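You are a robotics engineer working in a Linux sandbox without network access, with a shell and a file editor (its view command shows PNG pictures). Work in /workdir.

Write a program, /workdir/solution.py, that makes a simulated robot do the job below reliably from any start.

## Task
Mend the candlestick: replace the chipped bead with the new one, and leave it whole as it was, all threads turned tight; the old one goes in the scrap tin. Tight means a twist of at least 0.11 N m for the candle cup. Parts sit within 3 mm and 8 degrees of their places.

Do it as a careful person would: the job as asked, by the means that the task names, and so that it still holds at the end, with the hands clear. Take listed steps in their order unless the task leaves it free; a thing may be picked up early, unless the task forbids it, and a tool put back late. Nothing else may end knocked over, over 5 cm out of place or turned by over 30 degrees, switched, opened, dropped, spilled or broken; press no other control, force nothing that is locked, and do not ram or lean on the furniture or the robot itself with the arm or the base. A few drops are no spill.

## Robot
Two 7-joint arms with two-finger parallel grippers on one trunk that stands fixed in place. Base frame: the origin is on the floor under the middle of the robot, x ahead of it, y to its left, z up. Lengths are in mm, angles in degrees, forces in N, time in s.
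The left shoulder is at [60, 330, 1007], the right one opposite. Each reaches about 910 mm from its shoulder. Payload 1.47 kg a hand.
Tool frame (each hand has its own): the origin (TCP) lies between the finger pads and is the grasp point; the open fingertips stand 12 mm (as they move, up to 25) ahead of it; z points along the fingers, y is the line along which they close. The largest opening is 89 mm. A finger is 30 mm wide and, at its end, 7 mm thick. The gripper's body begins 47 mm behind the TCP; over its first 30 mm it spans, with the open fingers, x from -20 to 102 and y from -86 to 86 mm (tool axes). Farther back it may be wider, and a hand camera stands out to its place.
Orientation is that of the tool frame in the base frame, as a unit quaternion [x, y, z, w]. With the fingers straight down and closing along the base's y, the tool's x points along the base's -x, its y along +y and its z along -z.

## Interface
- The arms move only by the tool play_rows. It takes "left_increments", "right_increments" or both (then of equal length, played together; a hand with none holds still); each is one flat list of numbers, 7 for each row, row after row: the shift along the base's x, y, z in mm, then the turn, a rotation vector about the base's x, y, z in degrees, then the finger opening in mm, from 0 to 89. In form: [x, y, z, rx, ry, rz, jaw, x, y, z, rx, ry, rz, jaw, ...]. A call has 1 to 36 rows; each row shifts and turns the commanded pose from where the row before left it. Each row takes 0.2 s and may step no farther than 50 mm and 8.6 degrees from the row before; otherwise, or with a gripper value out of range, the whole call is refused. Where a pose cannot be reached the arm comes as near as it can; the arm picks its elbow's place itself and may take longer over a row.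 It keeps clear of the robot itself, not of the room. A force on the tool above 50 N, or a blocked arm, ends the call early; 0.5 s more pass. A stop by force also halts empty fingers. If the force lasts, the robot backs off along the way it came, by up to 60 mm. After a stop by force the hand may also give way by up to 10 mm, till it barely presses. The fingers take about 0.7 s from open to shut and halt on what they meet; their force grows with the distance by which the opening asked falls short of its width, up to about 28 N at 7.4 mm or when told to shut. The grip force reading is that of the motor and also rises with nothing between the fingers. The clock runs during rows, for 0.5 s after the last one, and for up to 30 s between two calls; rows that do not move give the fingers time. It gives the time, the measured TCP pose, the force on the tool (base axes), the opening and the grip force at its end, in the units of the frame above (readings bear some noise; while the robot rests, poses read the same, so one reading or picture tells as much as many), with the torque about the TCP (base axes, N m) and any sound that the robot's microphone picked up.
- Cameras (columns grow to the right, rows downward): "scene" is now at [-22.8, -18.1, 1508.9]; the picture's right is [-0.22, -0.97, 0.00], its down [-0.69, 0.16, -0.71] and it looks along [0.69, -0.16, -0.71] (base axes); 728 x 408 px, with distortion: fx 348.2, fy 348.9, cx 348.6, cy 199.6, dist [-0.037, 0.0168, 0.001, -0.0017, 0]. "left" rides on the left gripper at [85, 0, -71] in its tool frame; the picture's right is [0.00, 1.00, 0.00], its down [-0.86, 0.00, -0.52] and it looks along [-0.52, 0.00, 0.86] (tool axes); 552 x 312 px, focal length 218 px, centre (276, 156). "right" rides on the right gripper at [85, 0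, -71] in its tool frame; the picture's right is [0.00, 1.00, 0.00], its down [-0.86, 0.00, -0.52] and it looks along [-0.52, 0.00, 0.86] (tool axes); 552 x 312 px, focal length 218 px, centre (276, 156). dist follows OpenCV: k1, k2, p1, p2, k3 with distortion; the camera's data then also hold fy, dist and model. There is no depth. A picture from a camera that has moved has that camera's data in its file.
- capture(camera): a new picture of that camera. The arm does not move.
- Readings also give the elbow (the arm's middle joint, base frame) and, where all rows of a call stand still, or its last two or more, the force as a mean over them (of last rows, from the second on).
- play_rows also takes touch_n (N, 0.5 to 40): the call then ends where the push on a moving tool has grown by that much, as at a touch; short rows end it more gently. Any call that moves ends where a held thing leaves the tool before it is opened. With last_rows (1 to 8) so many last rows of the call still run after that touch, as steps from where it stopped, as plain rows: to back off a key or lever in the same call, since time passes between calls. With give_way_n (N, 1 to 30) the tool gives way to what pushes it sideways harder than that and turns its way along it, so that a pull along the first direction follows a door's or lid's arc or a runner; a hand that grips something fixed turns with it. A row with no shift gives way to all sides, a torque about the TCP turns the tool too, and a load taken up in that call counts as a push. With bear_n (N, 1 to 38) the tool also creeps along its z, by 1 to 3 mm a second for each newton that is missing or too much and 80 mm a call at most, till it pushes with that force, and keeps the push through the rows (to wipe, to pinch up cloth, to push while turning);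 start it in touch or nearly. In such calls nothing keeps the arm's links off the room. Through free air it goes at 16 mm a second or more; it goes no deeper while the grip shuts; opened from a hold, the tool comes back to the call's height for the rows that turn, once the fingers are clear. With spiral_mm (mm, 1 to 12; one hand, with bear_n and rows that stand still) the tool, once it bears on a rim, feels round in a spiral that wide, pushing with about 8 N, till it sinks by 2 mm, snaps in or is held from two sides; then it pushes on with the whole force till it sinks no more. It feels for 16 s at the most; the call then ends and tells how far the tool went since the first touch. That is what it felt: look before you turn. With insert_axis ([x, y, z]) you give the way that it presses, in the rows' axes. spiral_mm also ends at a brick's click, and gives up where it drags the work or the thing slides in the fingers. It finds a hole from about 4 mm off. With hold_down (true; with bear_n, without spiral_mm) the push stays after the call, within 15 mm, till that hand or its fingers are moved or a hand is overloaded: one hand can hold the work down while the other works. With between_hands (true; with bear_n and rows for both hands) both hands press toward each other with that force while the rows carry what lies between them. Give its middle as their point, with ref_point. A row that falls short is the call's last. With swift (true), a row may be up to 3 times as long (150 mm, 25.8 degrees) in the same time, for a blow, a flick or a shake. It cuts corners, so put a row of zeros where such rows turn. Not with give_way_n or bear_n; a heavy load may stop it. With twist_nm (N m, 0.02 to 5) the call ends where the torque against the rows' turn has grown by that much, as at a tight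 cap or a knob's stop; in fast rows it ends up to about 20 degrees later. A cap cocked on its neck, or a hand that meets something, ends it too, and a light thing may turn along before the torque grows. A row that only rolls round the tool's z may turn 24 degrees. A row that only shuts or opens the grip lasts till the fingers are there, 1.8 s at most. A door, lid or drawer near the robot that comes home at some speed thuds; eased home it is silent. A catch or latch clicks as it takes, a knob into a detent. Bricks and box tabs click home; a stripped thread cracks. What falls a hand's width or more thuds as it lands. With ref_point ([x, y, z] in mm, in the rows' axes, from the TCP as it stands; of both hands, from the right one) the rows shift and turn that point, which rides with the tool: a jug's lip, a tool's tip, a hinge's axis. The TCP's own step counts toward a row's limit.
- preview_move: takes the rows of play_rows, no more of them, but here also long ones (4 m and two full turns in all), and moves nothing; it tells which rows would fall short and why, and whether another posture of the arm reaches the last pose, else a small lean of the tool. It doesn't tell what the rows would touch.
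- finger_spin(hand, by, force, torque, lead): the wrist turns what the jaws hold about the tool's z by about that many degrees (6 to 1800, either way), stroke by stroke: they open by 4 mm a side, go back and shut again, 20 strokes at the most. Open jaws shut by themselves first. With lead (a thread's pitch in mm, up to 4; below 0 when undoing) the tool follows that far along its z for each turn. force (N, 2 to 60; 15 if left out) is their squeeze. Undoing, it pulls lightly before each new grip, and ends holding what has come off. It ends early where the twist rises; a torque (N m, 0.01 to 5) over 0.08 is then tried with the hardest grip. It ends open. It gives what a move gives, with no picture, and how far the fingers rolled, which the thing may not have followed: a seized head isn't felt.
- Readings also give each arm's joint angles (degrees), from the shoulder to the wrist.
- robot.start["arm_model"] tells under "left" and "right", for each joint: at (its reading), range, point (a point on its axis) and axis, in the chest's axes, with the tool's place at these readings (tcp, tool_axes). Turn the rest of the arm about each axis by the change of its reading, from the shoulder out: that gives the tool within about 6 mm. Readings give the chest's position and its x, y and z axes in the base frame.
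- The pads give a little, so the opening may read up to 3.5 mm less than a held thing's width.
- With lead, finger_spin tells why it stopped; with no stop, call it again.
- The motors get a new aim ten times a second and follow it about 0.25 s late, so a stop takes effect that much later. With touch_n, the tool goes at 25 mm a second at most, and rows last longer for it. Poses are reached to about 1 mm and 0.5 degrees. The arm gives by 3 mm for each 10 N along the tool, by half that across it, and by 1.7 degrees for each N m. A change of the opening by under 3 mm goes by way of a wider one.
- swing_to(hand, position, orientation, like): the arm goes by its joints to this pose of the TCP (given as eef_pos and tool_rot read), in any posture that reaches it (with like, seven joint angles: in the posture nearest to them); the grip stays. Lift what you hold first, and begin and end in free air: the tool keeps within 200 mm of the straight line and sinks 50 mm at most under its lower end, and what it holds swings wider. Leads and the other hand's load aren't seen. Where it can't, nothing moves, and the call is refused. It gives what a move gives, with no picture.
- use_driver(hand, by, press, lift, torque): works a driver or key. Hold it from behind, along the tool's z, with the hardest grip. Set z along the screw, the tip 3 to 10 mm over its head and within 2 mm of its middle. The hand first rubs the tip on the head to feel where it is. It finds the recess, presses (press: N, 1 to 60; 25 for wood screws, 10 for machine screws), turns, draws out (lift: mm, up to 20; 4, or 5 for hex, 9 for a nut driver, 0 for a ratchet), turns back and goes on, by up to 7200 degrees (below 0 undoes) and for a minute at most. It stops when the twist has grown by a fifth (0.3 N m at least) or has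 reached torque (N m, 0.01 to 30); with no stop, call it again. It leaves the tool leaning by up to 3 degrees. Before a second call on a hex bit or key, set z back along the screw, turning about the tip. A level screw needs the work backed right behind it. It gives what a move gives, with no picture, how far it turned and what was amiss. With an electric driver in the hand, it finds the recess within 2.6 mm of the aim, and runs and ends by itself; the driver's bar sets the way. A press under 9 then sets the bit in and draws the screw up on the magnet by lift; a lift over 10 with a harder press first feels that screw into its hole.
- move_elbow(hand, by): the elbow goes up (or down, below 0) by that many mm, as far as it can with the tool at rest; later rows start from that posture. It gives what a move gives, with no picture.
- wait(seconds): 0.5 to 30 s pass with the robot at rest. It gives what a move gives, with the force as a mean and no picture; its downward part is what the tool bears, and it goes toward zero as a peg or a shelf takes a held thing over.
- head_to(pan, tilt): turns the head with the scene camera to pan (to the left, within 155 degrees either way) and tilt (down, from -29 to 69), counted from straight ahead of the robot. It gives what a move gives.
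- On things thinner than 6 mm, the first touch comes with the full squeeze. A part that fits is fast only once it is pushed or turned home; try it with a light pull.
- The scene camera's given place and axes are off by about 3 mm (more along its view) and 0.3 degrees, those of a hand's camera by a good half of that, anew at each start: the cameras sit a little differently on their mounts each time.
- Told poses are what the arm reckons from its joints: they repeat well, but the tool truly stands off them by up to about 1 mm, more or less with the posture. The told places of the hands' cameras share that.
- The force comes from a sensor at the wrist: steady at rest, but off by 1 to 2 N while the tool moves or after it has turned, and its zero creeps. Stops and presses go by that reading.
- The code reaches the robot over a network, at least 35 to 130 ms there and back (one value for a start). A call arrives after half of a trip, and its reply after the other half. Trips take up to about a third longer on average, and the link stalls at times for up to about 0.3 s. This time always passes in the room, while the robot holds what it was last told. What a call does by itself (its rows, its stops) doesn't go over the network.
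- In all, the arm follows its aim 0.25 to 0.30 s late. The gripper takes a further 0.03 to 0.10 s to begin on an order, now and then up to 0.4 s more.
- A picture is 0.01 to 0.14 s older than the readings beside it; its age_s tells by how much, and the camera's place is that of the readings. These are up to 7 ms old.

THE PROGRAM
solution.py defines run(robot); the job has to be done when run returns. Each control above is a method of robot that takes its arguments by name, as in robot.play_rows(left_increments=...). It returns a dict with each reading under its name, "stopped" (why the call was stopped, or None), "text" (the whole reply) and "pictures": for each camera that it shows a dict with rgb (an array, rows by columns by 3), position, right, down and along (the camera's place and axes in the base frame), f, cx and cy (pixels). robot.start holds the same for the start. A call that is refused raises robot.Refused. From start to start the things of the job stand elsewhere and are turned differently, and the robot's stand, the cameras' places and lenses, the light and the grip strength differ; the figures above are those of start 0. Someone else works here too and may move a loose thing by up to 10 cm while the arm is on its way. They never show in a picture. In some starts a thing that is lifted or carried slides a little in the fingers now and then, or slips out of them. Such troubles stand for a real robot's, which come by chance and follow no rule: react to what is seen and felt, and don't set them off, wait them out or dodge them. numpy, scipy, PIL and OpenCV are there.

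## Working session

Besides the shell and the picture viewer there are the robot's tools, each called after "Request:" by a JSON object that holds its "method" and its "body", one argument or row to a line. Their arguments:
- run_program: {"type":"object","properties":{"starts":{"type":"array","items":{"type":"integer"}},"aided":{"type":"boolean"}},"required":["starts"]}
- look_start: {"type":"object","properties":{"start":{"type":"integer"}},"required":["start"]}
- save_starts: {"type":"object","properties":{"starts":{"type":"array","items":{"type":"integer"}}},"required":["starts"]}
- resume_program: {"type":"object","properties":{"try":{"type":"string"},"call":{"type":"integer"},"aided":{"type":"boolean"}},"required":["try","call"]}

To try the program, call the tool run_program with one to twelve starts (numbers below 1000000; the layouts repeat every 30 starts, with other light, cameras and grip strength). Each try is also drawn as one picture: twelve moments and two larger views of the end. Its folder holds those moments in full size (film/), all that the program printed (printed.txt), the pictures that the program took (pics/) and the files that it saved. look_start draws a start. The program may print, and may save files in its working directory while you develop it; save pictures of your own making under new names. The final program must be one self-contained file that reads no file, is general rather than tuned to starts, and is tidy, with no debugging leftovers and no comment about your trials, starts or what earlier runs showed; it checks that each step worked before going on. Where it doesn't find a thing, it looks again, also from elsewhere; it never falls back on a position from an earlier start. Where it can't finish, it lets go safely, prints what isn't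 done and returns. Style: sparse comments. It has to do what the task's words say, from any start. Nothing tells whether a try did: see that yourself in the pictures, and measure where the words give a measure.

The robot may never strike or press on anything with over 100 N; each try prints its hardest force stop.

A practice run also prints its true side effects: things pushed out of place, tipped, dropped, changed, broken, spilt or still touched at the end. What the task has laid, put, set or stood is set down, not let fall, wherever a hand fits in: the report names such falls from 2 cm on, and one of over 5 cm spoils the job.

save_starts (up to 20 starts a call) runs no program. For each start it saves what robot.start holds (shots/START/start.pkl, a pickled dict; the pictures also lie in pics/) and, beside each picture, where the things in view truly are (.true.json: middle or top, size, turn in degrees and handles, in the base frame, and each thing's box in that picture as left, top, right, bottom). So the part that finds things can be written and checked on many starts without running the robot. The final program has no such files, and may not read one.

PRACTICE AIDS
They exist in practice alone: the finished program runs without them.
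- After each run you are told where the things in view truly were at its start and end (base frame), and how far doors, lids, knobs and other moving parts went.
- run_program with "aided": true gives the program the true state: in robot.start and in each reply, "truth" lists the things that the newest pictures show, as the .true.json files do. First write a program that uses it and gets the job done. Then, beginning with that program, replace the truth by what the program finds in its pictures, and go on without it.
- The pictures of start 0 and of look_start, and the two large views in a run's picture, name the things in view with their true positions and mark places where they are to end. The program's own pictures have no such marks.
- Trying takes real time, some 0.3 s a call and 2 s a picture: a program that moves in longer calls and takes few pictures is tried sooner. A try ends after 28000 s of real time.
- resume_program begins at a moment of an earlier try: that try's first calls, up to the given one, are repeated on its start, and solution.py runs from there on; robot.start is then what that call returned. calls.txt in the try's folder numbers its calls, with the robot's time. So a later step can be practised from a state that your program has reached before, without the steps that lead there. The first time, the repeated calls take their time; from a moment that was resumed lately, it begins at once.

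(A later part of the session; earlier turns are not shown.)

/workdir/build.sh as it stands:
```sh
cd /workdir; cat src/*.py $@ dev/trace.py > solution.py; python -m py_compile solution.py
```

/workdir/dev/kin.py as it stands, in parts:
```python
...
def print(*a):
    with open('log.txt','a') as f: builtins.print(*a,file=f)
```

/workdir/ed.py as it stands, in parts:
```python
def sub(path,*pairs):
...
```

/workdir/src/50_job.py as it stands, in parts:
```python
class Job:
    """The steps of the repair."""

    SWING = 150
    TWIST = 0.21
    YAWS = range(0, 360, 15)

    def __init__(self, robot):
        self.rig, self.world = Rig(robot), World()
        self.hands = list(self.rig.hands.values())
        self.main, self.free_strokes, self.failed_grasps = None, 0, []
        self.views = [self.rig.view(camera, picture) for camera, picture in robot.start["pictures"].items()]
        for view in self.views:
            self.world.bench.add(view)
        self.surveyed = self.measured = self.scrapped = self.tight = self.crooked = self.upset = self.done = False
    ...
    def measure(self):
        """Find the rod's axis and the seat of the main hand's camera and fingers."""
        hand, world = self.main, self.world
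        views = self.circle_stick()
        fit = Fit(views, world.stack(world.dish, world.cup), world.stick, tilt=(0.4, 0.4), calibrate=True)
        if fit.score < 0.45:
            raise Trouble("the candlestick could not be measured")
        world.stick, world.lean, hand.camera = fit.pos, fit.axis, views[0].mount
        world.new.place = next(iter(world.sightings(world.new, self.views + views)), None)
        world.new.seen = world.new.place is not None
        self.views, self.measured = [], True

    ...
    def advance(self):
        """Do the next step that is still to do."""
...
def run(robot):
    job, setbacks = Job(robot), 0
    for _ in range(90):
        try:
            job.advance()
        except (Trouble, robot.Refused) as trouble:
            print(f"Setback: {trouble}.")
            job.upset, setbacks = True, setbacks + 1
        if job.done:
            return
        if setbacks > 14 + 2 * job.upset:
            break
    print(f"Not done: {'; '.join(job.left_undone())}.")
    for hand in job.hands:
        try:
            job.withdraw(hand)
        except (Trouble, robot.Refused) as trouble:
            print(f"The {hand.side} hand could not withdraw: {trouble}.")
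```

```bash
cd /workdir && cat src/00_head.py src/30_robot.py; cat dev/trace.py
```

```text
"""Replace the chipped bead of a candlestick and screw its candle cup back on."""
import copy
from functools import partial

import cv2
import numpy as np
from scipy.spatial.transform import Rotation

TABLE = 760.0
ROD_TOP = TABLE + 159
CARRY = TABLE + 215
PITCH = 1.0
UP = np.array([0.0, 0.0, 1.0])
SIDES = {"left": 1, "right": -1}

# Turned parts as convex pieces: (colour, [(radius, height over the part's origin), ...]).
BEAD = [("teal", [(11.3, -15), (16.5, -11), (19.2, -5.5), (19.8, 0), (19.2, 5.5), (16.5, 11), (11.3, 15)])]
DISH = [("brass", [(14, -7.5), (27.5, -1.3), (27.5, 7)])]
CUP = [("brass", [(8.5, -10), (12.7, -7), (12.7, 16)]),
       ("brass", [(14, 16), (14, 19)]),
       ("brass", [(8.5, -19), (8.5, -10)])]
FOOT = [("brass", [(52, 0), (52, 9.5), (13, 22)])]
LOWER_BEADS = [(None, [(10, 26), (19, 34), (20, 41), (19, 48), (10, 56)]),
               (None, [(15, 56), (18, 77), (18, 89), (15, 110)])]


def vec(*values):
    return np.array(values, float)


def norm(v):
    return float(np.linalg.norm(v))


def unit(v):
    return np.asarray(v, float) / max(norm(v), 1e-9)


def at_height(point, z):
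    return vec(point[0], point[1], z)


def apart(a, b):
    return float(np.hypot(a[0] - b[0], a[1] - b[1]))


def angle(a, b):
    return float(np.degrees(np.arccos(np.clip(unit(a) @ unit(b), -1, 1))))


def turn(axis, degrees):
    return Rotation.from_rotvec(unit(axis) * degrees, degrees=True).as_matrix()


def ramp(x, zero, one):
    return np.clip((x - zero) / (one - zero), 0, 1)


def raised(shape, height):
    return [(colour, [(r, z + height) for r, z in profile]) for colour, profile in shape]


def box(xs, ys, zs):
    return np.array([[x, y, z] for x in xs for y in ys for z in zs], float)


class Trouble(Exception):
    """A step did not work."""


class Pose:
    """A tool pose with a level closing line: the camera toward yaw, the fingers swung that way by pitch."""

    def __init__(self, pos, yaw, pitch=0.0):
        self.pos, self.yaw, self.pitch = np.array(pos, float), yaw, pitch
        (cy, cp), (sy, sp) = np.cos(np.radians([yaw, pitch])), np.sin(np.radians([yaw, pitch]))
        self.rot = vec([cy * cp, sy, cy * sp], [sy * cp, -cy, sy * sp], [sp, 0, -cp])

    def moved(self, shift):
        return Pose(self.pos + shift, self.yaw, self.pitch)

    def raised_to(self, z):
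        return self.moved(max(z - self.pos[2], 0) * UP)


def heading(v):
    return float(np.degrees(np.arctan2(v[1], v[0])))


def wrap(degrees):
    return (degrees + 180) % 360 - 180


def tip_ahead(opening):
    return 25 - 13 * (max(opening - 6, 0) / 83) ** 2


def hand_boxes(opening):
    """Fingers, knuckles, body, wrist and camera as boxes in the tool frame."""
    half = opening / 2
    boxes = [((-16, 16), sorted((s * half, s * (half + 8))), (-12, tip_ahead(opening))) for s in (1, -1)]
    boxes += [((-16, 16), sorted((s * half, s * (half + 17))), (-30, tip_ahead(opening) - 15)) for s in (1, -1)]
    boxes += [((-18, 18), sorted((s * half, s * (half + 42))), (-80, -30)) for s in (1, -1)]
    return boxes + [((-25, 35), (-55, 55), (-100, -47)), ((-45, 45), (-45, 45), (-260, -100)),
                    ((30, 102), (-24, 24), (-105, -47))]


def hand_points(opening):
    return np.vstack([box(*(np.linspace(low, high, int((high - low) / 18) + 2) for low, high in spans))
                      for spans in hand_boxes(opening)])


class Chain:
    """Kinematics of one arm in the base frame."""

    def __init__(self, model, chest, chest_axes):
        frame = np.array(chest_axes, float).T
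        self.zero = np.array(model["at"], float)
        self.low, self.high = np.array(model["range"], float).T
        self.points = np.array(model["point"], float) @ frame.T + chest
        self.axes = np.array([unit(a) for a in model["axis"]]) @ frame.T
        self.tcp = frame @ model["tcp"] + chest
        self.rot = frame @ np.array(model["tool_axes"], float).T

    def forward(self, joints):
        turns = Rotation.from_rotvec(self.axes * (joints - self.zero)[:, None], degrees=True).as_matrix()
        rot, shift, points, axes = np.eye(3), np.zeros(3), [], []
        for point, axis, step in zip(self.points, self.axes, turns):
            points.append(rot @ point + shift)
            axes.append(rot @ axis)
            shift, rot = shift + rot @ (point - step @ point), rot @ step
        return rot @ self.tcp + shift, rot @ self.rot, np.array(points), np.array(axes)

    def inverse(self, pos, rot, joints):
        """Joint angles for a pose with the elbow up and some room to every limit, or None."""
        joints, free = np.array(joints, float), [0, 1, 3, 4, 5, 6]
        for _ in range(40):
            now, now_rot, points, axes = self.forward(joints)
            miss = np.append(pos - now, 300 * Rotation.from_matrix(rot @ now_rot.T).as_rotvec())
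            if norm(miss) < 1:
                return joints
            slopes = np.vstack([np.cross(axes, now - points).T, 300 * axes.T])[:, free]
            step = np.degrees(slopes.T @ np.linalg.solve(slopes @ slopes.T + 100 * np.eye(6), miss))
            joints[free] += step * min(1, 20 / np.abs(step).max())
            joints = np.clip(joints, self.low + 12, self.high - 12)
        return None


class Hand:
    """One arm: its readings, its moves and the part that it holds."""

    STRETCH = 647

    def __init__(self, rig, side):
        self.rig, self.side, self.sign = rig, side, SIDES[side]
        self.chain = Chain(rig.state["arm_model"][side], np.array(rig.state["chest position"]), rig.state["chest axes"])
        self.shoulder = self.chain.points[0]
        self.rest = Pose(self.shoulder + [430, 0, 130], -90 * self.sign)
        self.camera = np.zeros(6)
        self.jaw = 89.0
        self.part = None

    def read(self, name):
        return np.array(self.rig.state[f"{self.side}_{name}"], float)

    @property
    def pos(self):
        return self.read("eef_pos")

    @property
    def rot(self):
        return Rotation.from_quat(self.read("tool_rot")).as_matrix()

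    @property
    def pose(self):
        rot = self.rot
        return Pose(self.pos, heading(rot[:, 1]) + 90, float(np.degrees(np.arctan2(rot[2, 0], -rot[2, 2]))))

    @property
    def width(self):
        return float(self.read("grip_width"))

    @property
    def level(self):
        """The height for going across, with room for a load that slides."""
        return CARRY + (12 if self.part else 0)

    def bearing(self, pos):
        return heading(pos - self.shoulder)

    def roll(self, pose):
        """The pose's yaw counted from the middle of the wrist's range."""
        return wrap(pose.yaw - self.bearing(pose.pos))

    def stretch(self, pose):
        z = pose.rot[:, 2]
        out = pose.pos - 247 * z - self.shoulder
        return norm(out - 76 * unit(out - z * (out @ z)))

    def posture(self, pose):
        seed = [-self.sign * self.bearing(pose.pos), 25, 0, 85, 0, 70 - pose.pitch, self.sign * self.roll(pose)]
        joints = self.chain.inverse(pose.pos, pose.rot, seed)
        return joints if joints is not None and self.chain.forward(joints)[2][5, 2] > TABLE + 65 else None

    def bodies(self, own_camera):
        """Convex pieces of this arm that may hide something from a camera."""
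        pos, rot = self.pos, self.rot
        pieces = [pos + box(*b) @ rot.T for b in hand_boxes(self.width)]
        if own_camera:
            return pieces[:6]
        points = self.chain.forward(self.read("joint angles"))[2]
        joints, cube = [points[1], points[3], points[5], pos - 250 * rot[:, 2]], box(*[(-55, 55)] * 3)
        return pieces + [np.vstack([a + cube, b + cube]) for a, b in zip(joints, joints[1:])]

    def past_load(self, view):
        """See how the held part sits, and give the view without it."""
        if not self.part:
            return view
        self.part.follow_slide(view, self.pos, self.rot)
        return view.without(self.part.shape, self.pos + self.rot @ self.part.held,
                            axes_about(self.rot @ self.part.held_axis))

    def within_reach(self, pose):
        inward = unit(at_height(self.shoulder - pose.pos, 0))
        for _ in range(6):
            pose = pose.moved(max(self.stretch(pose) - self.STRETCH, 0) * inward)
        return pose

    def play(self, rows, **options):
        """Play rows of shifts and turns; tell whether something ended them early."""
        for first in range(0, len(rows), 36):
            flat = [float(v) for row in rows[first:first + 36] for v in (*row, self.jaw)]
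            stopped = self.rig.call("play_rows", **{f"{self.side}_increments": flat}, **options)["stopped"]
            if self.part and self.width < self.part.width / 2:
                raise Trouble(f"the {self.lose().name} slipped out of the fingers")
            if stopped:
                return True
        return False

    def between(self, start, goal, step):
        """Poses on the straight way to the goal, a row apart, with the wrist kept in its range."""
        shift, tilt = goal.pos - start.pos, goal.pitch - start.pitch
        spin = self.roll(goal) + self.bearing(goal.pos) - self.roll(start) - self.bearing(start.pos)
        count = int(np.ceil(max(norm(shift) / step, np.hypot(spin, tilt) / 7.5, 0.5)))
        return [self.within_reach(Pose(start.pos + share * shift, start.yaw + share * spin, start.pitch + share * tilt))
                for share in np.arange(1, count) / count] + [goal]

    def go(self, *goals, step=36):
        """Move through free air."""
        rows, last, rot = [], self.pose, self.rot
        for goal in goals:
            for pose in self.between(last, goal, step):
                rows.append([*(pose.pos - last.pos), *Rotation.from_matrix(pose.rot @ rot.T).as_rotvec(degrees=True)])
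                last, rot = pose, pose.rot
        self.play(rows)
        if norm(self.pos - last.pos) > 12 or angle(self.rot[:, 0], rot[:, 0]) > 6:
            raise Trouble(f"the {self.side} hand did not get to its aim")

    def spin(self, degrees, shift=(0, 0, 0), about=None, step=22, **options):
        """Roll the upright tool about the vertical through its fingers or through a point close by."""
        arm = np.zeros(3) if about is None else at_height(self.pos - about, 0)
        count = int(np.ceil(max(abs(degrees) / step, (norm(shift) + norm(arm * np.radians(degrees))) / 0.8, 0.5)))
        path = np.array([turn(UP, share * degrees) @ arm + share * np.array(shift)
                         for share in np.linspace(0, 1, count + 1)])
        return self.play([[*move, 0, 0, degrees / count] for move in np.diff(path, axis=0)], **options)

    def spin_to(self, roll, pos):
        if angle(self.rot[:, 2], -UP) > 1.2:
            self.go(Pose(pos, self.pose.yaw))
        self.spin(roll - self.roll(self.pose), pos - self.pos)

    def settle(self, pos):
        if apart(pos, self.pos) > 1 or abs(pos[2] - self.pos[2]) > 2:
            self.slide(pos - self.pos, 10)

    def slide(self, shift, step, **options):
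        count = int(np.ceil(max(norm(shift) / step, 0.5)))
        return self.play([[*np.divide(shift, count), 0, 0, 0]] * count, **options)

    def feel(self, z, step=1.5, push=3.0, **options):
        """Go up or down to a height; tell whether something resisted twice at the same place."""
        for again in range(6):
            before = self.pos[2]
            if not self.slide((z - before) * UP, step, touch_n=push, **options):
                return False
            if again and abs(self.pos[2] - before) < 1:
                break
            step = min(step, 2)
        return True

    def grip(self, opening):
        self.jaw = float(np.clip(opening, 0, 89))
        self.play([[0] * 6])

    def lose(self):
        part, self.part = self.part, None
        part.place, part.seen = at_height(self.pos, TABLE + part.half), False
        return part

    def release(self, gap=14):
        self.part = None
        self.grip(self.width + gap)


class Rig:
    """The robot with its newest readings."""

    def __init__(self, robot):
        self.robot, self.state = robot, dict(robot.start)
        self.hands = {side: Hand(self, side) for side in SIDES}

    def call(self, name, **arguments):
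        reply = getattr(self.robot, name)(**arguments)
        self.state.update(reply)
        return reply

    def view(self, camera, picture):
        bodies = [body for side, hand in self.hands.items() for body in hand.bodies(side == camera)]
        return View(picture, bodies, self.hands[camera].camera if camera in self.hands else np.zeros(6))

    def look(self, camera):
        return self.view(camera, self.call("capture", camera=camera)["pictures"][camera])




# ---- development tracer (not part of the final program)
import pickle, time, traceback
np.set_printoptions(precision=1, suppress=True, linewidth=250)
def LOG(*a):
    with open('log.txt', 'a') as f: print(*a, file=f)
NAMES = {'candlestick foot': 'foot', 'candle cup': 'cup', 'brass drip dish': 'dish', 'chipped bead': 'old', 'new bead': 'new', 'scrap tin': 'tin'}
class Traced:
    def __init__(s, robot):
        s.robot, s.start, s.Refused, s.n, s.seen = robot, robot.start, robot.Refused, 0, {}
        s.state = dict(robot.start); s.held = None
        for t in robot.start.get('truth') or []:
            if t['name'] in NAMES: s.seen[t['name']] = (*map(int, t['centre']), int(t.get('yaw', 0)), int(t['tilt']))
        pickle.dump(dict(robot.start), open('start.pkl', 'wb'))
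    def __getattr__(s, name):
        def f(**k):
            try: r = getattr(s.robot, name)(**k)
            except s.Refused as e:
                LOG('   REFUSED', name, e); raise
            s.n += 1; s.state.update(r)
            h = k.get('hand') or next((x for x in SIDES if x + '_increments' in k), None)
            line = f"  {s.n} {s.state['time']} {name[:5]}"
            if name == 'capture':
                line += ' ' + k['camera']
                pickle.dump({**{a: b for a, b in s.state.items() if a not in ('pictures', 'arm_model')}, 'camera': k['camera'], 'pic': r['pictures'][k['camera']]}, open(f'p{s.n:03d}.pkl', 'wb'))
            elif h and h + '_eef_pos' in r:
                rows = np.reshape(k.get(h + '_increments', [0] * 7), (-1, 7))
                e = Rotation.from_matrix(Rotation.from_quat(r[h + '_tool_rot']).as_matrix() @ np.diag([1., -1, -1])).as_euler('ZYX', degrees=True)
                line += f" {h[0]} n{len(rows)} d{rows.sum(0)[[0, 1, 2, 5]]} j{rows[-1, 6]:.0f} " + ' '.join(f'{a[:5]}={b}' for a, b in k.items() if not isinstance(b, (list, str)))
                line += f" -> {r[h + '_eef_pos']} {e} F{r[h + '_wrist_force']} T{r[h + '_ft_torque'][2]} w{r[h + '_grip_width']}"
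            extra = [l[:200] for l in r['text'].split('\n') if not l.startswith(('left_', 'right_', 'left joints', 'right joints', 'chest', 'head', 'time', 'pictures'))]
            if name != 'capture' and extra: line += ' !' + ' '.join('TOUCH' + l[14:17] if 'force on the tool changed' in l else l for l in extra)
            for t in r.get('truth') or []:
                if t['name'] in NAMES:
                    v = (*map(int, t['centre']), int(t.get('yaw', 0)), int(t['tilt']))
                    if s.seen.get(t['name']) != v:
                        o = s.seen.get(t['name'])
                        if o and apart(o, v) > 8 and min(norm(np.array(v[:3]) - s.state[x + '_eef_pos']) for x in SIDES) > 40: line += f" JUMP{o}"
                        s.seen[t['name']] = v; line += f" <{NAMES[t['name']]} {' '.join(map(str, v))}>"
            if h and h + '_eef_pos' in r:
                p, R = np.array(r[h + '_eef_pos']), Rotation.from_quat(r[h + '_tool_rot']).as_matrix()
                held = name == 'play_rows' and rows[-1, 6] == 0 and r[h + '_grip_width'] > 10
                near = sorted((norm(np.array(t['centre']) - p - 14 * R[:, 2]), i) for i, t in enumerate(r.get('truth') or []) if t['name'] in NAMES and 'tin' not in t['name'])
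                if held and near and near[0][0] < 22:
                    t = r['truth'][near[0][1]]; v = np.append((np.array(t['centre']) - p) @ R, abs(t['tilt'] - angle(R[:, 2], -UP)))
                    if s.held is None: s.held = v; line += f' HELD{v}'
                    elif np.abs(v - s.held).max() > 2.2: line += f' SLID {NAMES[t["name"]]} {s.held}->{v}'; s.held = v
                elif not held: s.held = None
            LOG(' '.join(line.replace(',', '').replace('[ ', '[').split()))
            return r
        return f
def _brief(v):
    if isinstance(v, Pose): return f'Pose({v.pos} {v.yaw:.0f} {v.pitch:.0f})'
    if isinstance(v, Fit): return f'Fit({v.pos} ax{100 * v.axis} s{v.score:.2f})'
    if isinstance(v, (list, tuple)): return '[' + ' '.join(_brief(x) for x in v[:5]) + ']'
    if isinstance(v, float): return f'{v:.2f}'
    if isinstance(v, View): return 'view'
    if callable(v): return getattr(v, '__name__', 'f')
    return str(getattr(v, 'name', getattr(v, 'side', v)))
def _wrap(cls, name):
    inner = getattr(cls, name)
    def f(self, *a, **k):
        LOG('>', name, *map(_brief, a)); t = time.process_time()
        try: r = inner(self, *a, **k)
        except Exception as e:
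            LOG('<', name, 'RAISED', repr(e)); raise
        if r is not None: LOG('<', name, _brief(r), f'cpu {time.process_time() - t:.1f}')
        return r
    f.__name__ = name
    setattr(cls, name, f)
for _n, _f in list(vars(Job).items()):
    if type(_f).__name__ == 'function' and not _n.startswith('_') and _n not in ('look', 'best_pose', 'hover', 'rod_pose', 'head_views', 'wider_views', 'advance', 'clasp', 'other', 'tin_pose'): _wrap(Job, _n)
_wrap(World, 'sightings')
_ft = find_tin
def find_tin(*a):
    r = _ft(*a); LOG('   tin', r); return r
_fit = Fit.__init__
def _f2(self, views, *a, **k):
    _fit(self, views, *a, **k)
    if not getattr(Fit, 'quiet', False): LOG('   fit', len(views), _brief(self), np.round(views[0].mount, 2).tolist() if self.calibrate else '')
Fit.__init__ = _f2
_run = run
def run(robot):
    try: _run(Traced(robot))
    except Exception:
        LOG(traceback.format_exc()); print('CRASH', traceback.format_exc()[-600:])
```

```bash
cd /workdir && cat src/10_view.py src/20_find.py src/25_bench.py src/40_world.py
```

```text
class View:
    """One picture with its camera model, colour maps and the pixels that the robot hides."""

    HUES = {"teal": (180, 22, 0.22), "blue": (228, 20, 0.3), "red": (356, 14, 0.4), "brass": (45, 15, 0.3)}

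    def __init__(self, picture, bodies=(), mount=np.zeros(6)):
        self.told = np.array(picture["position"], float), vec(picture["right"], picture["down"], picture["along"])
        self.remount(mount)
        self.focal = vec(picture["f"], picture.get("fy", picture["f"]))
        self.centre = vec(picture["cx"], picture["cy"])
        self.dist = np.array(picture.get("dist", np.zeros(5)), float)
        rgb = np.asarray(picture["rgb"], np.float32) / 255
        self.open = np.ones(rgb.shape[:2], np.float32)
        for body in bodies:
            self.hide(body)
        self.rgb = self.balanced(rgb)
        smooth = cv2.GaussianBlur(self.rgb, (0, 0), 0.6)
        self.hue, self.sat, self.val = cv2.split(cv2.cvtColor(smooth, cv2.COLOR_RGB2HSV))
        self.maps = {}

    def remount(self, mount):
        """Shift (mm) and turn (degrees) the camera from its told place, along its own axes."""
        pos, axes = self.told
        self.mount = np.array(mount)
        self.pos = pos + mount[:3] @ axes
        self.axes = Rotation.from_rotvec(mount[3:], degrees=True).as_matrix().T @ axes

    def balanced(self, rgb):
        """Scale the channels so that the grey bench top reads (1, 1, 1)."""
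        pixels = cv2.blur(rgb, (3, 3))[::4, ::4][self.open[::4, ::4] > 0]
        if len(pixels):
            top = pixels.max(1)
            pixels = pixels[(top - pixels.min(1) < 0.25 * top) & (top > 0.55 * np.percentile(top, 90))]
        return rgb / np.median(pixels, 0) if len(pixels) > 50 else rgb / np.float32(0.7)

    def project(self, points):
        q = (np.asarray(points, float) - self.pos) @ self.axes.T
        xy = q[..., :2] / np.maximum(q[..., 2:], 1.0)
        if self.dist.any():
            k1, k2, p1, p2, k3 = self.dist
            x, y = xy[..., 0], xy[..., 1]
            r2 = np.minimum(x * x + y * y, 4)
            k = 1 + r2 * (k1 + r2 * (k2 + r2 * k3))
            xy = np.stack([x * k + 2 * p1 * x * y + p2 * (r2 + 2 * x * x),
                           y * k + 2 * p2 * x * y + p1 * (r2 + 2 * y * y)], -1)
        return np.clip(xy * self.focal + self.centre, -9000, 9000)

    def ray(self, pixel):
        guess = np.array(pixel, float)
        for _ in range(6):
            way = unit(np.append((guess - self.centre) / self.focal, 1) @ self.axes)
            guess += pixel - self.project(self.pos + 500 * way)
        return way

    def on_level(self, pixel, z):
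        way = self.ray(pixel)
        return self.pos + way * (z - self.pos[2]) / min(way[2], -1e-3)

    def hull(self, points):
        return cv2.convexHull(self.project(points).astype(np.float32))[:, 0]

    def hide(self, points):
        ahead = points[(points - self.pos) @ self.axes[2] > 15]
        if len(ahead) > 2:
            cv2.fillConvexPoly(self.open, np.round(self.hull(ahead)).astype(np.int32), 0)

    def without(self, shape, pos, rot=np.eye(3)):
        """A copy in which a shape, with a small margin, counts as hidden."""
        view = copy.copy(self)
        view.open = self.open.copy()
        for _, profile in shape:
            view.hide(pos + revolve([(r + 3, z + dz) for r, z in profile for dz in (-3, 3)], 24) @ rot.T)
        return view

    def colour(self, name):
        if name not in self.maps:
            hue, spread, sat = self.HUES[name]
            off = np.abs((self.hue - hue + 180) % 360 - 180)
            self.maps[name] = (ramp(off, spread + 5, spread - 5) * ramp(self.sat, sat - 0.1, sat + 0.1)
                               * ramp(self.sat * self.val, 0.04, 0.12))
        return self.maps[name]

    @staticmethod
    def sample(image, pixels):
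        flat = np.asarray(pixels, np.float32)
        flat = flat.reshape(flat.shape[0] if flat.ndim > 2 else 1, -1, 2)
        values = cv2.remap(image, flat, None, cv2.INTER_LINEAR)
        return values.reshape(np.shape(pixels)[:-1] + image.shape[2:])


def axes_about(axis):
    x = unit(np.cross([0, 1, 0] if abs(axis[1]) < 0.9 else [1, 0, 0], axis))
    return np.column_stack([x, np.cross(axis, x), axis])


def revolve(profile, count=48):
    a = np.linspace(0, 2 * np.pi, count, endpoint=False)
    return np.vstack([np.column_stack([r * np.cos(a), r * np.sin(a), np.full(count, z)]) for r, z in profile])


def outline(view, shape, pos, rot):
    """Points on the visible outline of a shape: its own coordinates, image normals and colours."""
    hulls = []
    for _, profile in shape:
        local = revolve(profile)
        pixels = view.project(pos + local @ rot.T).astype(np.float32)
        order = cv2.convexHull(pixels, returnPoints=False)[:, 0]
        order = np.append(order, order[0])
        hulls.append((local[order], pixels[order]))
    points, normals, colours = [], [], []
    for index, (local, pixels) in enumerate(hulls):
        steps = np.diff(pixels, axis=0)
        length = np.append(0, np.cumsum(np.linalg.norm(steps, axis=1)))
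        if shape[index][0] is None or not 10 < length[-1] < 3000:
            continue
        others = [hull for i, (_, hull) in enumerate(hulls) if i != index]
        for s in np.arange(0.1, length[-1], max(2.0, length[-1] / 70)):
            i = np.searchsorted(length, s) - 1
            part = (s - length[i]) / (length[i + 1] - length[i])
            normal = unit([steps[i, 1], -steps[i, 0]])
            outside = tuple(float(v) for v in pixels[i] + part * steps[i] + 1.5 * normal)
            if all(cv2.pointPolygonTest(hull, outside, False) < 0 for hull in others):
                points.append(local[i] + part * (local[i + 1] - local[i]))
                normals.append(normal)
                colours.append(shape[index][0])
    points, normals = np.reshape(points, (-1, 3)), np.reshape(normals, (-1, 2))
    if not colours:
        return points, normals, np.array(colours)
    seen = view.sample(view.open, view.project(pos + points @ rot.T) + normals) > 0.99
    return points[seen], normals[seen], np.array(colours)[seen]


def find_edges(view, pixels, normals, colours, reach):
    """Along each normal, the offset at which the part's colour ends, and whether there is one."""
    step, pad, bleed = 0.5, 5, 0.3
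    offsets = np.arange(-reach - pad * step, reach + pad * step + 0.01, step)
    lines = pixels[:, None] + offsets[None, :, None] * normals[:, None]
    rgb = view.sample(view.rgb, lines)
    rgb = rgb - 0.6 * rgb.mean(-1, keepdims=True)
    own = np.zeros(lines.shape[:2])
    for name in set(colours):
        own[colours == name] = view.sample(view.colour(name), lines[colours == name])
    change = np.linalg.norm(np.roll(rgb, 1, 1) - np.roll(rgb, -1, 1), axis=-1)
    inside = np.maximum(np.roll(own, 2, 1), np.roll(own, pad, 1))
    score = change * np.maximum(inside - 0.8 * np.roll(own, -pad, 1), 0) * (1 - 0.4 * np.abs(offsets) / reach)
    best = pad + score[:, pad:-pad].argmax(1)
    near = best[:, None] + np.arange(-2, 3)
    weight = np.take_along_axis(change, near, 1) ** 2 + 1e-9
    return (offsets[near] * weight).sum(1) / weight.sum(1) + bleed, score[np.arange(len(best)), best] > 0.03


class Fit:
    """Pose of a shape from its outline in one or more views.

    shift (mm) and tilt (degrees) tell how far it may stray along and about the frame's axes.
    With calibrate, the camera's seat on its mount is fitted too.
    """

    def __init__(self, views, shape, pos, axis=UP, shift=(20, 20, 0), tilt=(0, 0), frame=np.eye(3), reach=8,
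                 calibrate=False):
        self.views, self.frame, self.calibrate = views, frame, calibrate
        self.start = np.array(pos, float), axes_about(axis)
        scale = np.concatenate([shift, tilt, calibrate * vec(1.5, 1.5, 1.5, 0.15, 0.15, 0.15)])
        free = np.flatnonzero(scale)
        x = np.zeros(len(scale))
        self.score = 0.0
        for span in (reach, reach, max(reach / 2, 2.5), 2.5, 2.5):
            pos, rot = self.pose(x)
            marks = [mark for mark in (self.mark(view, shape, pos, rot, span) for view in views) if mark]
            if not marks:
                break
            found = np.concatenate([mark[4] for mark in marks])
            for _ in range(3):
                miss = self.misses(marks, x)
                slopes = np.column_stack([self.misses(marks, x + 0.01 * e) - miss for e in np.eye(len(x))[free]]) / 0.01
                weight = 0.5 * found / (1 + (miss / (0.3 * span)) ** 2)
                prior = 1 / scale[free] ** 2
                x[free] -= np.linalg.solve(slopes.T @ (slopes * weight[:, None]) + np.diag(prior),
                                           slopes.T @ (weight * miss) + prior * x[free])
            self.score = float(np.sum(found * ramp(np.abs(self.misses(marks, x)), 2.2, 0.8)) / max(len(found), 20))
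        self.pos, rot = self.pose(x)
        self.axis = rot[:, 2]

    def pose(self, x):
        if self.calibrate:
            for view in self.views:
                view.remount(x[5:])
        tilt = Rotation.from_rotvec(self.frame[:, :2] @ x[3:5], degrees=True).as_matrix()
        return self.start[0] + self.frame @ x[:3], tilt @ self.start[1]

    @staticmethod
    def mark(view, shape, pos, rot, span):
        points, normals, colours = outline(view, shape, pos, rot)
        if not len(points):
            return None
        pixels = view.project(pos + points @ rot.T)
        offsets, found = find_edges(view, pixels, normals, colours, span)
        return view, points, normals, pixels + offsets[:, None] * normals, found

    def misses(self, marks, x):
        pos, rot = self.pose(x)
        return np.concatenate([((view.project(pos + points @ rot.T) - edges) * normals).sum(1)
                               for view, points, normals, edges, _ in marks])


GRID_STEP = 2.5
GRID = np.stack(np.meshgrid(np.arange(300, 1050, GRID_STEP), np.arange(-550, 650, GRID_STEP), [TABLE],
                            indexing="ij"), -1)[:, :, 0]


def disc(radius):
    size = 2 * int(round(radius)) + 1
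    return cv2.getStructuringElement(cv2.MORPH_ELLIPSE, (size, size))


def cell_of(points):
    cells = np.round((np.asarray(points)[..., :2] - GRID[0, 0, :2]) / GRID_STEP).astype(int)
    cells = np.clip(cells, 0, np.array(GRID.shape[:2]) - 1)
    return cells[..., 0], cells[..., 1]


def grid_distance(point):
    return np.hypot(GRID[..., 0] - point[0], GRID[..., 1] - point[1])


def grid_around(point, radius):
    (top, bottom), (left, right) = cell_of([point - radius, point + radius])
    return GRID[top:bottom + 1, left:right + 1]


def best_cell(score, grid=GRID):
    cell = np.unravel_index(score.argmax(), score.shape)
    return grid[cell].copy(), float(score[cell])


def find_candlestick(views):
    """The place where a red bead stands over a blue bead over a brass foot."""
    total = 0.0
    for view in views:
        blue, red, brass = (cv2.GaussianBlur(view.sample(view.colour(name) * view.open, view.project(GRID + z * UP)),
                                             (0, 0), size / GRID_STEP)
                            for name, z, size in (("blue", 32, 12), ("red", 77, 12), ("brass", 8, 30)))
        total = total + np.sqrt(blue * red) * ramp(brass, 0.05, 0.25)
    place, score = best_cell(total)
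    return place if score > 0.25 else None


def blobs(view, colour, z):
    """Patches of a colour as (place at height z, diameter in mm, share of plain surroundings)."""
    mask = cv2.morphologyEx((view.colour(colour) * view.open > 0.5).astype(np.uint8), cv2.MORPH_CLOSE, disc(1))
    for contour in cv2.findContours(mask, cv2.RETR_EXTERNAL, cv2.CHAIN_APPROX_NONE)[0]:
        moments = cv2.moments(cv2.convexHull(contour))
        if moments["m00"] < 12:
            continue
        pixel = vec(moments["m10"], moments["m01"]) / moments["m00"]
        place = view.on_level(pixel, z)
        radius = np.sqrt(moments["m00"] / np.pi) + 0.5
        slant = view.ray(pixel) @ view.axes[2]
        ring = pixel + revolve([(1.6 * radius, 0), (2.0 * radius, 0)], 24)[:, :2]
        seen = view.sample(view.open, ring) > 0.5
        plain = seen & (view.sample(view.sat, ring) < 0.22) & (view.sample(view.val, ring) > 0.45)
        yield place, 2 * radius * norm(place - view.pos) * slant ** 1.5 / view.focal[0], plain.sum() / max(seen.sum(), 1)


def tin_kernels(yaw):
    """Filters that sum the edges along the long and the short sides of the tin's rim."""
    along, across = turn(UP, yaw)[:2, :2].T
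    for way, normal, half, offset in ((along, across, 45, 44), (across, along, 35, 54)):
        kernels = []
        for sign in (1, -1):
            kernel = np.zeros((61, 61), np.uint8)
            ends = [30 + (sign * offset * normal + t * way)[::-1] / GRID_STEP for t in (-half, half)]
            cv2.line(kernel, *(tuple(int(v) for v in np.round(16 * e)) for e in ends), 255, 1, cv2.LINE_AA, 4)
            kernels.append(kernel.astype(np.float32) / float(kernel.sum()))
        yield normal.tolist(), kernels


def find_tin(views, grid):
    """Place and yaw of the grey tin, from the four sides of its rim."""
    maps = []
    for view in views:
        pixels = view.project(grid + 27 * UP)
        seen = cv2.erode(view.sample(view.open, pixels), disc(2))
        grey = cv2.GaussianBlur(view.sample(view.val, pixels), (0, 0), 0.7)
        coloured = ramp(view.sample(view.sat * np.minimum(view.val, 0.6), pixels), 0.08, 0.14)
        usable = seen * (1 - cv2.dilate(coloured, disc(2)))
        slopes = np.gradient(grey) * usable
        dark = ramp(grey, 0.85, 0.65) * usable
        near, far = (cv2.boxFilter(dark, -1, (n, n), normalize=False) for n in (59, 75))
        alone = ramp((far - near) / (75 ** 2 - 59 ** 2), 0.45, 0.1)
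        maps.append((slopes, alone * ramp(cv2.blur(coloured * seen, (41, 41)), 0.4, 0.1)))
    best = (None, 0.0, 0.0)
    for yaw in range(0, 180, 6):
        sides = []
        for (nx, ny), kernels in tin_kernels(yaw):
            edges = sum(weight * cv2.dilate(ramp(np.abs(dx * nx + dy * ny) - np.abs(dy * nx - dx * ny), 0.01, 0.05),
                                            disc(1)) for (dx, dy), weight in maps)
            sides += [cv2.filter2D(edges.astype(np.float32), -1, kernel) for kernel in kernels]
        place, score = best_cell(np.prod(np.maximum(sides, 0), 0) ** 0.25, grid)
        if score > best[2]:
            best = (place, float(yaw), score)
    return best


def bare_bench(view):
    """Grid cells where this view shows nothing but the bench top."""
    pixels = view.project(GRID)
    rgb = cv2.GaussianBlur(view.sample(cv2.GaussianBlur(view.rgb, (0, 0), 0.8), pixels), (0, 0), 1.3)
    grey = np.maximum(rgb.mean(-1), 0.05)
    reach = np.linalg.norm(GRID[..., :2] - view.pos[:2], axis=-1) < 1.6 * (view.pos[2] - TABLE)
    plain = (reach & (view.sample(view.open, pixels) > 0.99) & (grey > 0.55)
             & (np.ptp(rgb, axis=-1) < 0.09 * grey) & (np.hypot(*np.gradient(grey)) < 0.016))
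    if not plain.any():
        return plain.astype(np.uint8)
    warmth = cv2.GaussianBlur((rgb[..., :2].mean(-1) - rgb[..., 2]) / grey, (0, 0), 1)
    plain &= warmth < np.percentile(warmth[plain], 40) + 0.022
    plain = cv2.morphologyEx(cv2.medianBlur(plain.astype(np.uint8), 3), cv2.MORPH_OPEN, disc(4))
    _, labels, stats, _ = cv2.connectedComponentsWithStats(plain, connectivity=4)
    return plain * (stats[:, cv2.CC_STAT_AREA] * GRID_STEP ** 2 > 12000)[labels]


class Bench:
    """An upper bound on the height of what stands on the bench, lowered by each line of sight."""

    TALLEST = 270

    def __init__(self):
        self.bound = np.full(GRID.shape[:2], self.TALLEST, np.float32)
        self.edge = 0.0

    def add(self, view):
        above = view.pos[2] - TABLE
        bare = bare_bench(view)
        row, column = (view.pos[:2] - GRID[0, 0, :2]) / GRID_STEP
        for z in np.arange(0, min(self.TALLEST, 0.8 * above), 10):
            k = 1 - z / above
            clear = cv2.warpAffine(bare, vec([k, 0, column * (1 - k)], [0, k, row * (1 - k)]), bare.shape[::-1],
                                   flags=cv2.INTER_NEAREST)
            self.bound[(clear > 0) & (self.bound > z)] = z

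    def find_edge(self):
        rows = np.flatnonzero((self.bound == 0).sum(1) * GRID_STEP > 150)
        self.edge = float(GRID[rows[0] if len(rows) else 0, 0, 0]) + 20

    def heights(self):
        return np.where(GRID[..., 0] < self.edge, 0, self.bound).astype(np.float32)


class Part:
    """A piece that comes off the rod: where it is, and how it sits in the fingers."""

    def __init__(self, name, shape, width, size, depth, seat, holes=None):
        self.name, self.shape, self.colour = name, shape, shape[0][0]
        self.width, self.size, self.depth, self.seat, self.holes = width, size, depth, seat, holes
        self.half = self.standing(UP)
        self.place, self.axis, self.seen = None, UP, True
        self.held, self.held_axis = vec(0, 0, depth), -UP

    def standing(self, axis):
        """The height of its middle over its lowest point."""
        return max(r * norm(axis[:2]) - z * axis[2] for _, profile in self.shape for r, z in profile)

    @property
    def pitch(self):
        """The pitch at which the hand holds it upright."""
        return wrap(heading([-self.held_axis[2], self.held_axis[0]]) - 60) + 60

    def grasp(self, place, yaw, pitch=0.0, axis=UP):
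        """The pose that takes it at a place with the fingertips clear of what it rests on."""
        along = Pose(place, yaw, pitch).rot[:, 2]
        tips = (tip_ahead(self.width) - self.depth) * -along[2] + 15 * norm(along[:2])
        in_tray = 3 < place[2] - self.standing(axis) - TABLE < 9 and self.standing(axis) > 12
        rise = max(tips + (8 if in_tray else 2.5) - self.standing(axis), 0)
        return Pose(place - self.depth * along + rise * UP, yaw, pitch)

    def holding(self, place, yaw, pitch=0.0):
        """The pose that holds it at a place."""
        return Pose(place - Pose(place, yaw, pitch).rot @ self.held, yaw, pitch)

    def follow_slide(self, view, pos, rot):
        """Note how far it has slid along its axis in the fingers: by its outline, or the cup by its dark mouth."""
        place, frame = pos + rot @ self.held, axes_about(rot @ self.held_axis)
        if self.shape is CUP:
            slides = np.arange(-8, 32)
            mouth, rim = (view.sample(view.val, view.project(
                [place + revolve([(radius, self.half - slide)], 24) @ frame.T for slide in slides]))
                for radius in (9.5, 12.5))
            score, slide = max(zip(np.mean(ramp(mouth / (rim + 0.01), 0.9, 0.5), 1), slides))
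        else:
            fits = [Fit([view], self.shape, place - slide * frame[:, 2], frame[:, 2], (0.3, 0.3, 10), frame=frame)
                    for slide in (0, 10, 20)]
            score, slide = max((fit.score, (place - fit.pos) @ frame[:, 2]) for fit in fits)
        if score > 0.5 and abs(slide) > 3:
            self.held = self.held - slide * self.held_axis

    def hole_shows(self, views, fit):
        """How plainly the dark hole is seen where a fit with its axis upright puts it."""
        hole = fit.pos + fit.axis * self.holes[int(fit.axis[2] < 0)]
        shows = []
        for view in views:
            inner, outer = (view.sample(view.val, view.project(hole + revolve([(r, 0) for r in radii], 12)))
                            for radii in ((0, 1.5, 3), (7, 9)))
            shows.append(ramp(inner.min() / max(np.median(outer), 0.01), 0.7, 0.4))
        return float(np.mean(shows))

    def lying(self, views, place):
        """The best of all ways in which it may lie near a place, as (score, fit)."""
        half_turns = 1 if self.shape is BEAD else 2
        axes = [UP, -UP][:half_turns] + [turn(UP, yaw)[:, 0] for yaw in range(0, 180 * half_turns, 30)]
        rated = []
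        for axis in axes[:2] if self.shape is DISH else axes:
            fit = Fit(views, self.shape, place, axis, (20, 20, 20), (20, 20), reach=10)
            bonus = 0.0
            if self.holes and abs(fit.axis[2]) > 0.7:
                bonus = 0.5 * self.hole_shows(views, fit) - 0.3
            rated.append((fit.score + bonus, fit))
        return max(rated, key=lambda pair: pair[0])


class World:
    """What is known of the bench and the things on it."""

    def __init__(self):
        self.bench = Bench()
        self.old = Part("chipped bead", BEAD, width=39, size=38, depth=12, seat=125, holes=(14, -14))
        self.new = Part("new bead", BEAD, width=39, size=38, depth=12, seat=125, holes=(14, -14))
        self.dish = Part("drip dish", DISH, width=55, size=52, depth=16, seat=147.5, holes=(2.5, -7.5))
        self.cup = Part("candle cup", CUP, width=26.5, size=32, depth=16, seat=169)
        self.parts = [self.old, self.new, self.dish, self.cup]
        self.fitted = [self.old, self.dish, self.cup]
        self.stick = self.tin = None
        self.lean, self.tin_yaw = UP, 0.0

    def on_rod(self, z):
        return self.stick + (z - TABLE) * self.lean

    def loose(self, besides=None):
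        return [part for part in self.parts if part.place is not None and part is not besides]

    def stack(self, *marked):
        """The candlestick's shape, with the outline of the foot and of the marked parts to be fitted."""
        shape = FOOT + LOWER_BEADS
        for part in self.fitted:
            shape = shape + [(colour if part in marked else None, profile)
                             for colour, profile in raised(part.shape, part.seat)]
        return shape

    def in_tin(self, place):
        return bool(np.all(np.abs((place - self.tin) @ turn(UP, self.tin_yaw))[:2] < (42, 32)))

    def sightings(self, part, views):
        """Places where a loose part may lie, the likeliest first."""
        found = []
        for view in views:
            for place, size, plain in blobs(view.without(self.stack(), self.stick), part.colour, TABLE + part.half):
                likeness = ramp(abs(np.log(size / part.size)), 0.45, 0.12) * ramp(plain, -0.1, 0.7)
                if (likeness > 0.1 and apart(place, GRID[cell_of(place)]) < 5 and place[0] > self.bench.edge - 20
                        and all(apart(place, other.place) > 25 for other in self.loose(part))):
                    was_bare = self.bench.bound[cell_of(place)] == 0
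                    found.append((place, likeness * (3 if was_bare else 1)))
        near = self.stick if part.place is None else part.place
        scores = [(likeness + sum(vote for other, vote in found if apart(place, other) < 20))
                  / (1 + (apart(place, near) / 250) ** 2) for place, likeness in found]
        places = []
        for index in np.argsort(scores)[::-1]:
            if all(apart(found[index][0], place) > 25 for place in places):
                places.append(found[index][0])
        return places

    def heights(self, besides=None):
        """Height maps of the known things and of whatever else may stand on the bench."""
        known, other = np.zeros(GRID.shape[:2], np.float32), self.bench.heights()
        top = 188 if self.cup in self.fitted else 159
        things = [(self.stick, 53, 20), (self.stick, 29, top)]
        things += [(self.tin, 66, 28)] if self.tin is not None else []
        things += [(part.place, part.width / 2, 0 if part is besides else 2 * part.half) for part in self.loose()]
        for place, radius, height in things:
            distance = grid_distance(place)
            other[distance < radius + 22] = 0
            known[(distance < radius) & (known < height)] = height
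        return known, cv2.morphologyEx(other, cv2.MORPH_OPEN, disc(2))

    def risk(self, opening, besides=None):
        """A function that rates how closely the hand at a pose crowds the things around it."""
        known, other = self.heights(besides)
        maps = [(weight * trust, cv2.dilate(heights, disc(margin / GRID_STEP)))
                for heights, trust in ((known, 8), (other, 1)) for margin, weight in ((5, 1), (18, 0.3), (35, 0.08))]
        local = hand_points(opening)

        def rate(pose):
            points = pose.pos + local @ pose.rot.T
            cells = cell_of(points)
            return sum(weight * max(float(np.max(heights[cells] + TABLE - points[:, 2])), 0) for weight, heights in maps)
        return rate

    def clear_level(self, poses, opening, level):
        """The height at which the hand and its load pass over everything under these poses."""
        heights = cv2.dilate(self.heights()[1], disc(15 / GRID_STEP))
        local = np.vstack([hand_points(opening), box((-28, 28), (-28, 28), (36,))])
        for pose in poses:
            points = local @ pose.rot.T
            level = max(level, float(np.max(heights[cell_of(pose.pos + points)] - points[:, 2])) + TABLE + 10)
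        return level

    def free_spots(self, part):
        """Bare places on the bench with room for a part, the handiest first."""
        known, other = self.heights(part)
        bare = (known + other == 0) & (GRID[..., 0] > self.bench.edge + 15)
        room = cv2.distanceTransform(bare.astype(np.uint8), cv2.DIST_L2, 5) * GRID_STEP
        away = grid_distance(self.stick)
        cost = (np.abs(away - 135) + 4 * np.maximum(65 - room, 0)
                + np.maximum(self.bench.edge + 130 - GRID[..., 0], 0))
        cost[(room < part.width / 2 + 10) | (away < 90)] = np.inf
        cost, places = cost[::5, ::5].ravel(), GRID[::5, ::5].reshape(-1, 3)
        return [(places[i], float(cost[i])) for i in np.argsort(cost) if np.isfinite(cost[i])]
```

```bash
cd /workdir; cat sm.py ed.py tl.sh; sh build.sh
```

```text
"""sm.py RUNPREFIX : one-paragraph summary per try"""
import sys,glob,re
for d in sorted(glob.glob(f'/workdir/runs/{sys.argv[1]}*'),key=lambda s:int(s.split('start')[-1])):
    L=open(d+'/log.txt').read().split('\n'); out=[]; dabs=[]; tw=[]; rim=''; cur=''
    for l in L:
        if l.startswith('> '):
            cur=l.split()[1] if l.split()[1] in('find_rod','inspect','tighten','pick','take_off') else cur
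            if l.startswith('> find_rod'): dabs.append([l.split()[3][0],0])
        if re.search(r'-1[09]\.5? 0\. ?\] j0 touch=4',l) and dabs: dabs[-1][1]+=1
        m=re.search(r'-80\. ?\] j0 bear.*?stopped in row (\d+)',l)
        if m: tw.append(m.group(1))
        elif re.search(r'-80\. ?\] j0 bear',l): tw.append('x')
        if cur=='inspect' and 'TOUCH' in l: rim=re.search(r'-> \[\S+ \S+ (\S+)\]',l).group(1)
        n=l.split()[0] if l else ''
        for m in re.finditer(r'SLID.*?->\[.*?\]|JUMP\(.*?\) <.*?>',l): out.append(f'#{n} '+m.group(0))
        if 'REFUSED' in l or 'Traceback' in l or 'out of reach' in l or 'sound' in l or 'thud' in l: out.append(f'#{n} '+l[-110:])
    print(d.split('/')[-1],'dabs',' '.join(f'{a}{b}' for a,b in dabs),'| twist rows',','.join(tw),'| rim',rim)
    for o in out[:int(sys.argv[2]) if len(sys.argv)>2 else 6]: print('     ',o)
def sub(path,*pairs):
    path='/workdir/src/'+path if '/' not in path else path
    s=open(path).read()
    for a,b in zip(pairs[::2],pairs[1::2]):
        if isinstance(a,tuple):
            i=s.index(a[0]); j=s.index(a[1],i+1) if a[1] else len(s); s=s[:i]+b+s[j:]
        else:
            assert s.count(a)==1,(s.count(a),a); s=s.replace(a,b)
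    open(path,'w').write(s)
# tl.sh run from-pattern [n] [width]
awk "/$2/{f=1} f" runs/$1/log.txt | grep -v "^> respot\|^< respot\|captu\|^> travel\|reach_stick\|> choose\|> take \|> grip_cup\|> threaded" | head -${3:-30} | sed 's/ax\[  0.   0. 100.\] //; s/ play_//' | cut -c1-${4:-190}
```

```bash
cd /workdir && cat > _e.py <<'E'
from ed import sub
sub('50_job.py',
'"""Find the rod\'s axis and the seat of the main hand\'s camera and fingers."""','"""Find the rod\'s axis and the seat of the main hand\'s camera."""',
('def run(robot):','    print(f"Not done'),'''def run(robot):
    job, setbacks = Job(robot), 0
    for _ in range(90):
        try:
            job.advance()
        except (Trouble, robot.Refused) as trouble:
            print(f"Setback: {trouble}.")
            job.upset, setbacks = True, setbacks + 1
        if job.done:
            return
        if setbacks >= Job.PATIENCE + 2 or (setbacks >= Job.PATIENCE and not job.upset):
            break
''',
'    TWIST = 0.21\n','    TWIST = 0.21\n    PATIENCE = 15\n')
E
python _e.py && sh build.sh
```

```text
(no output)
```

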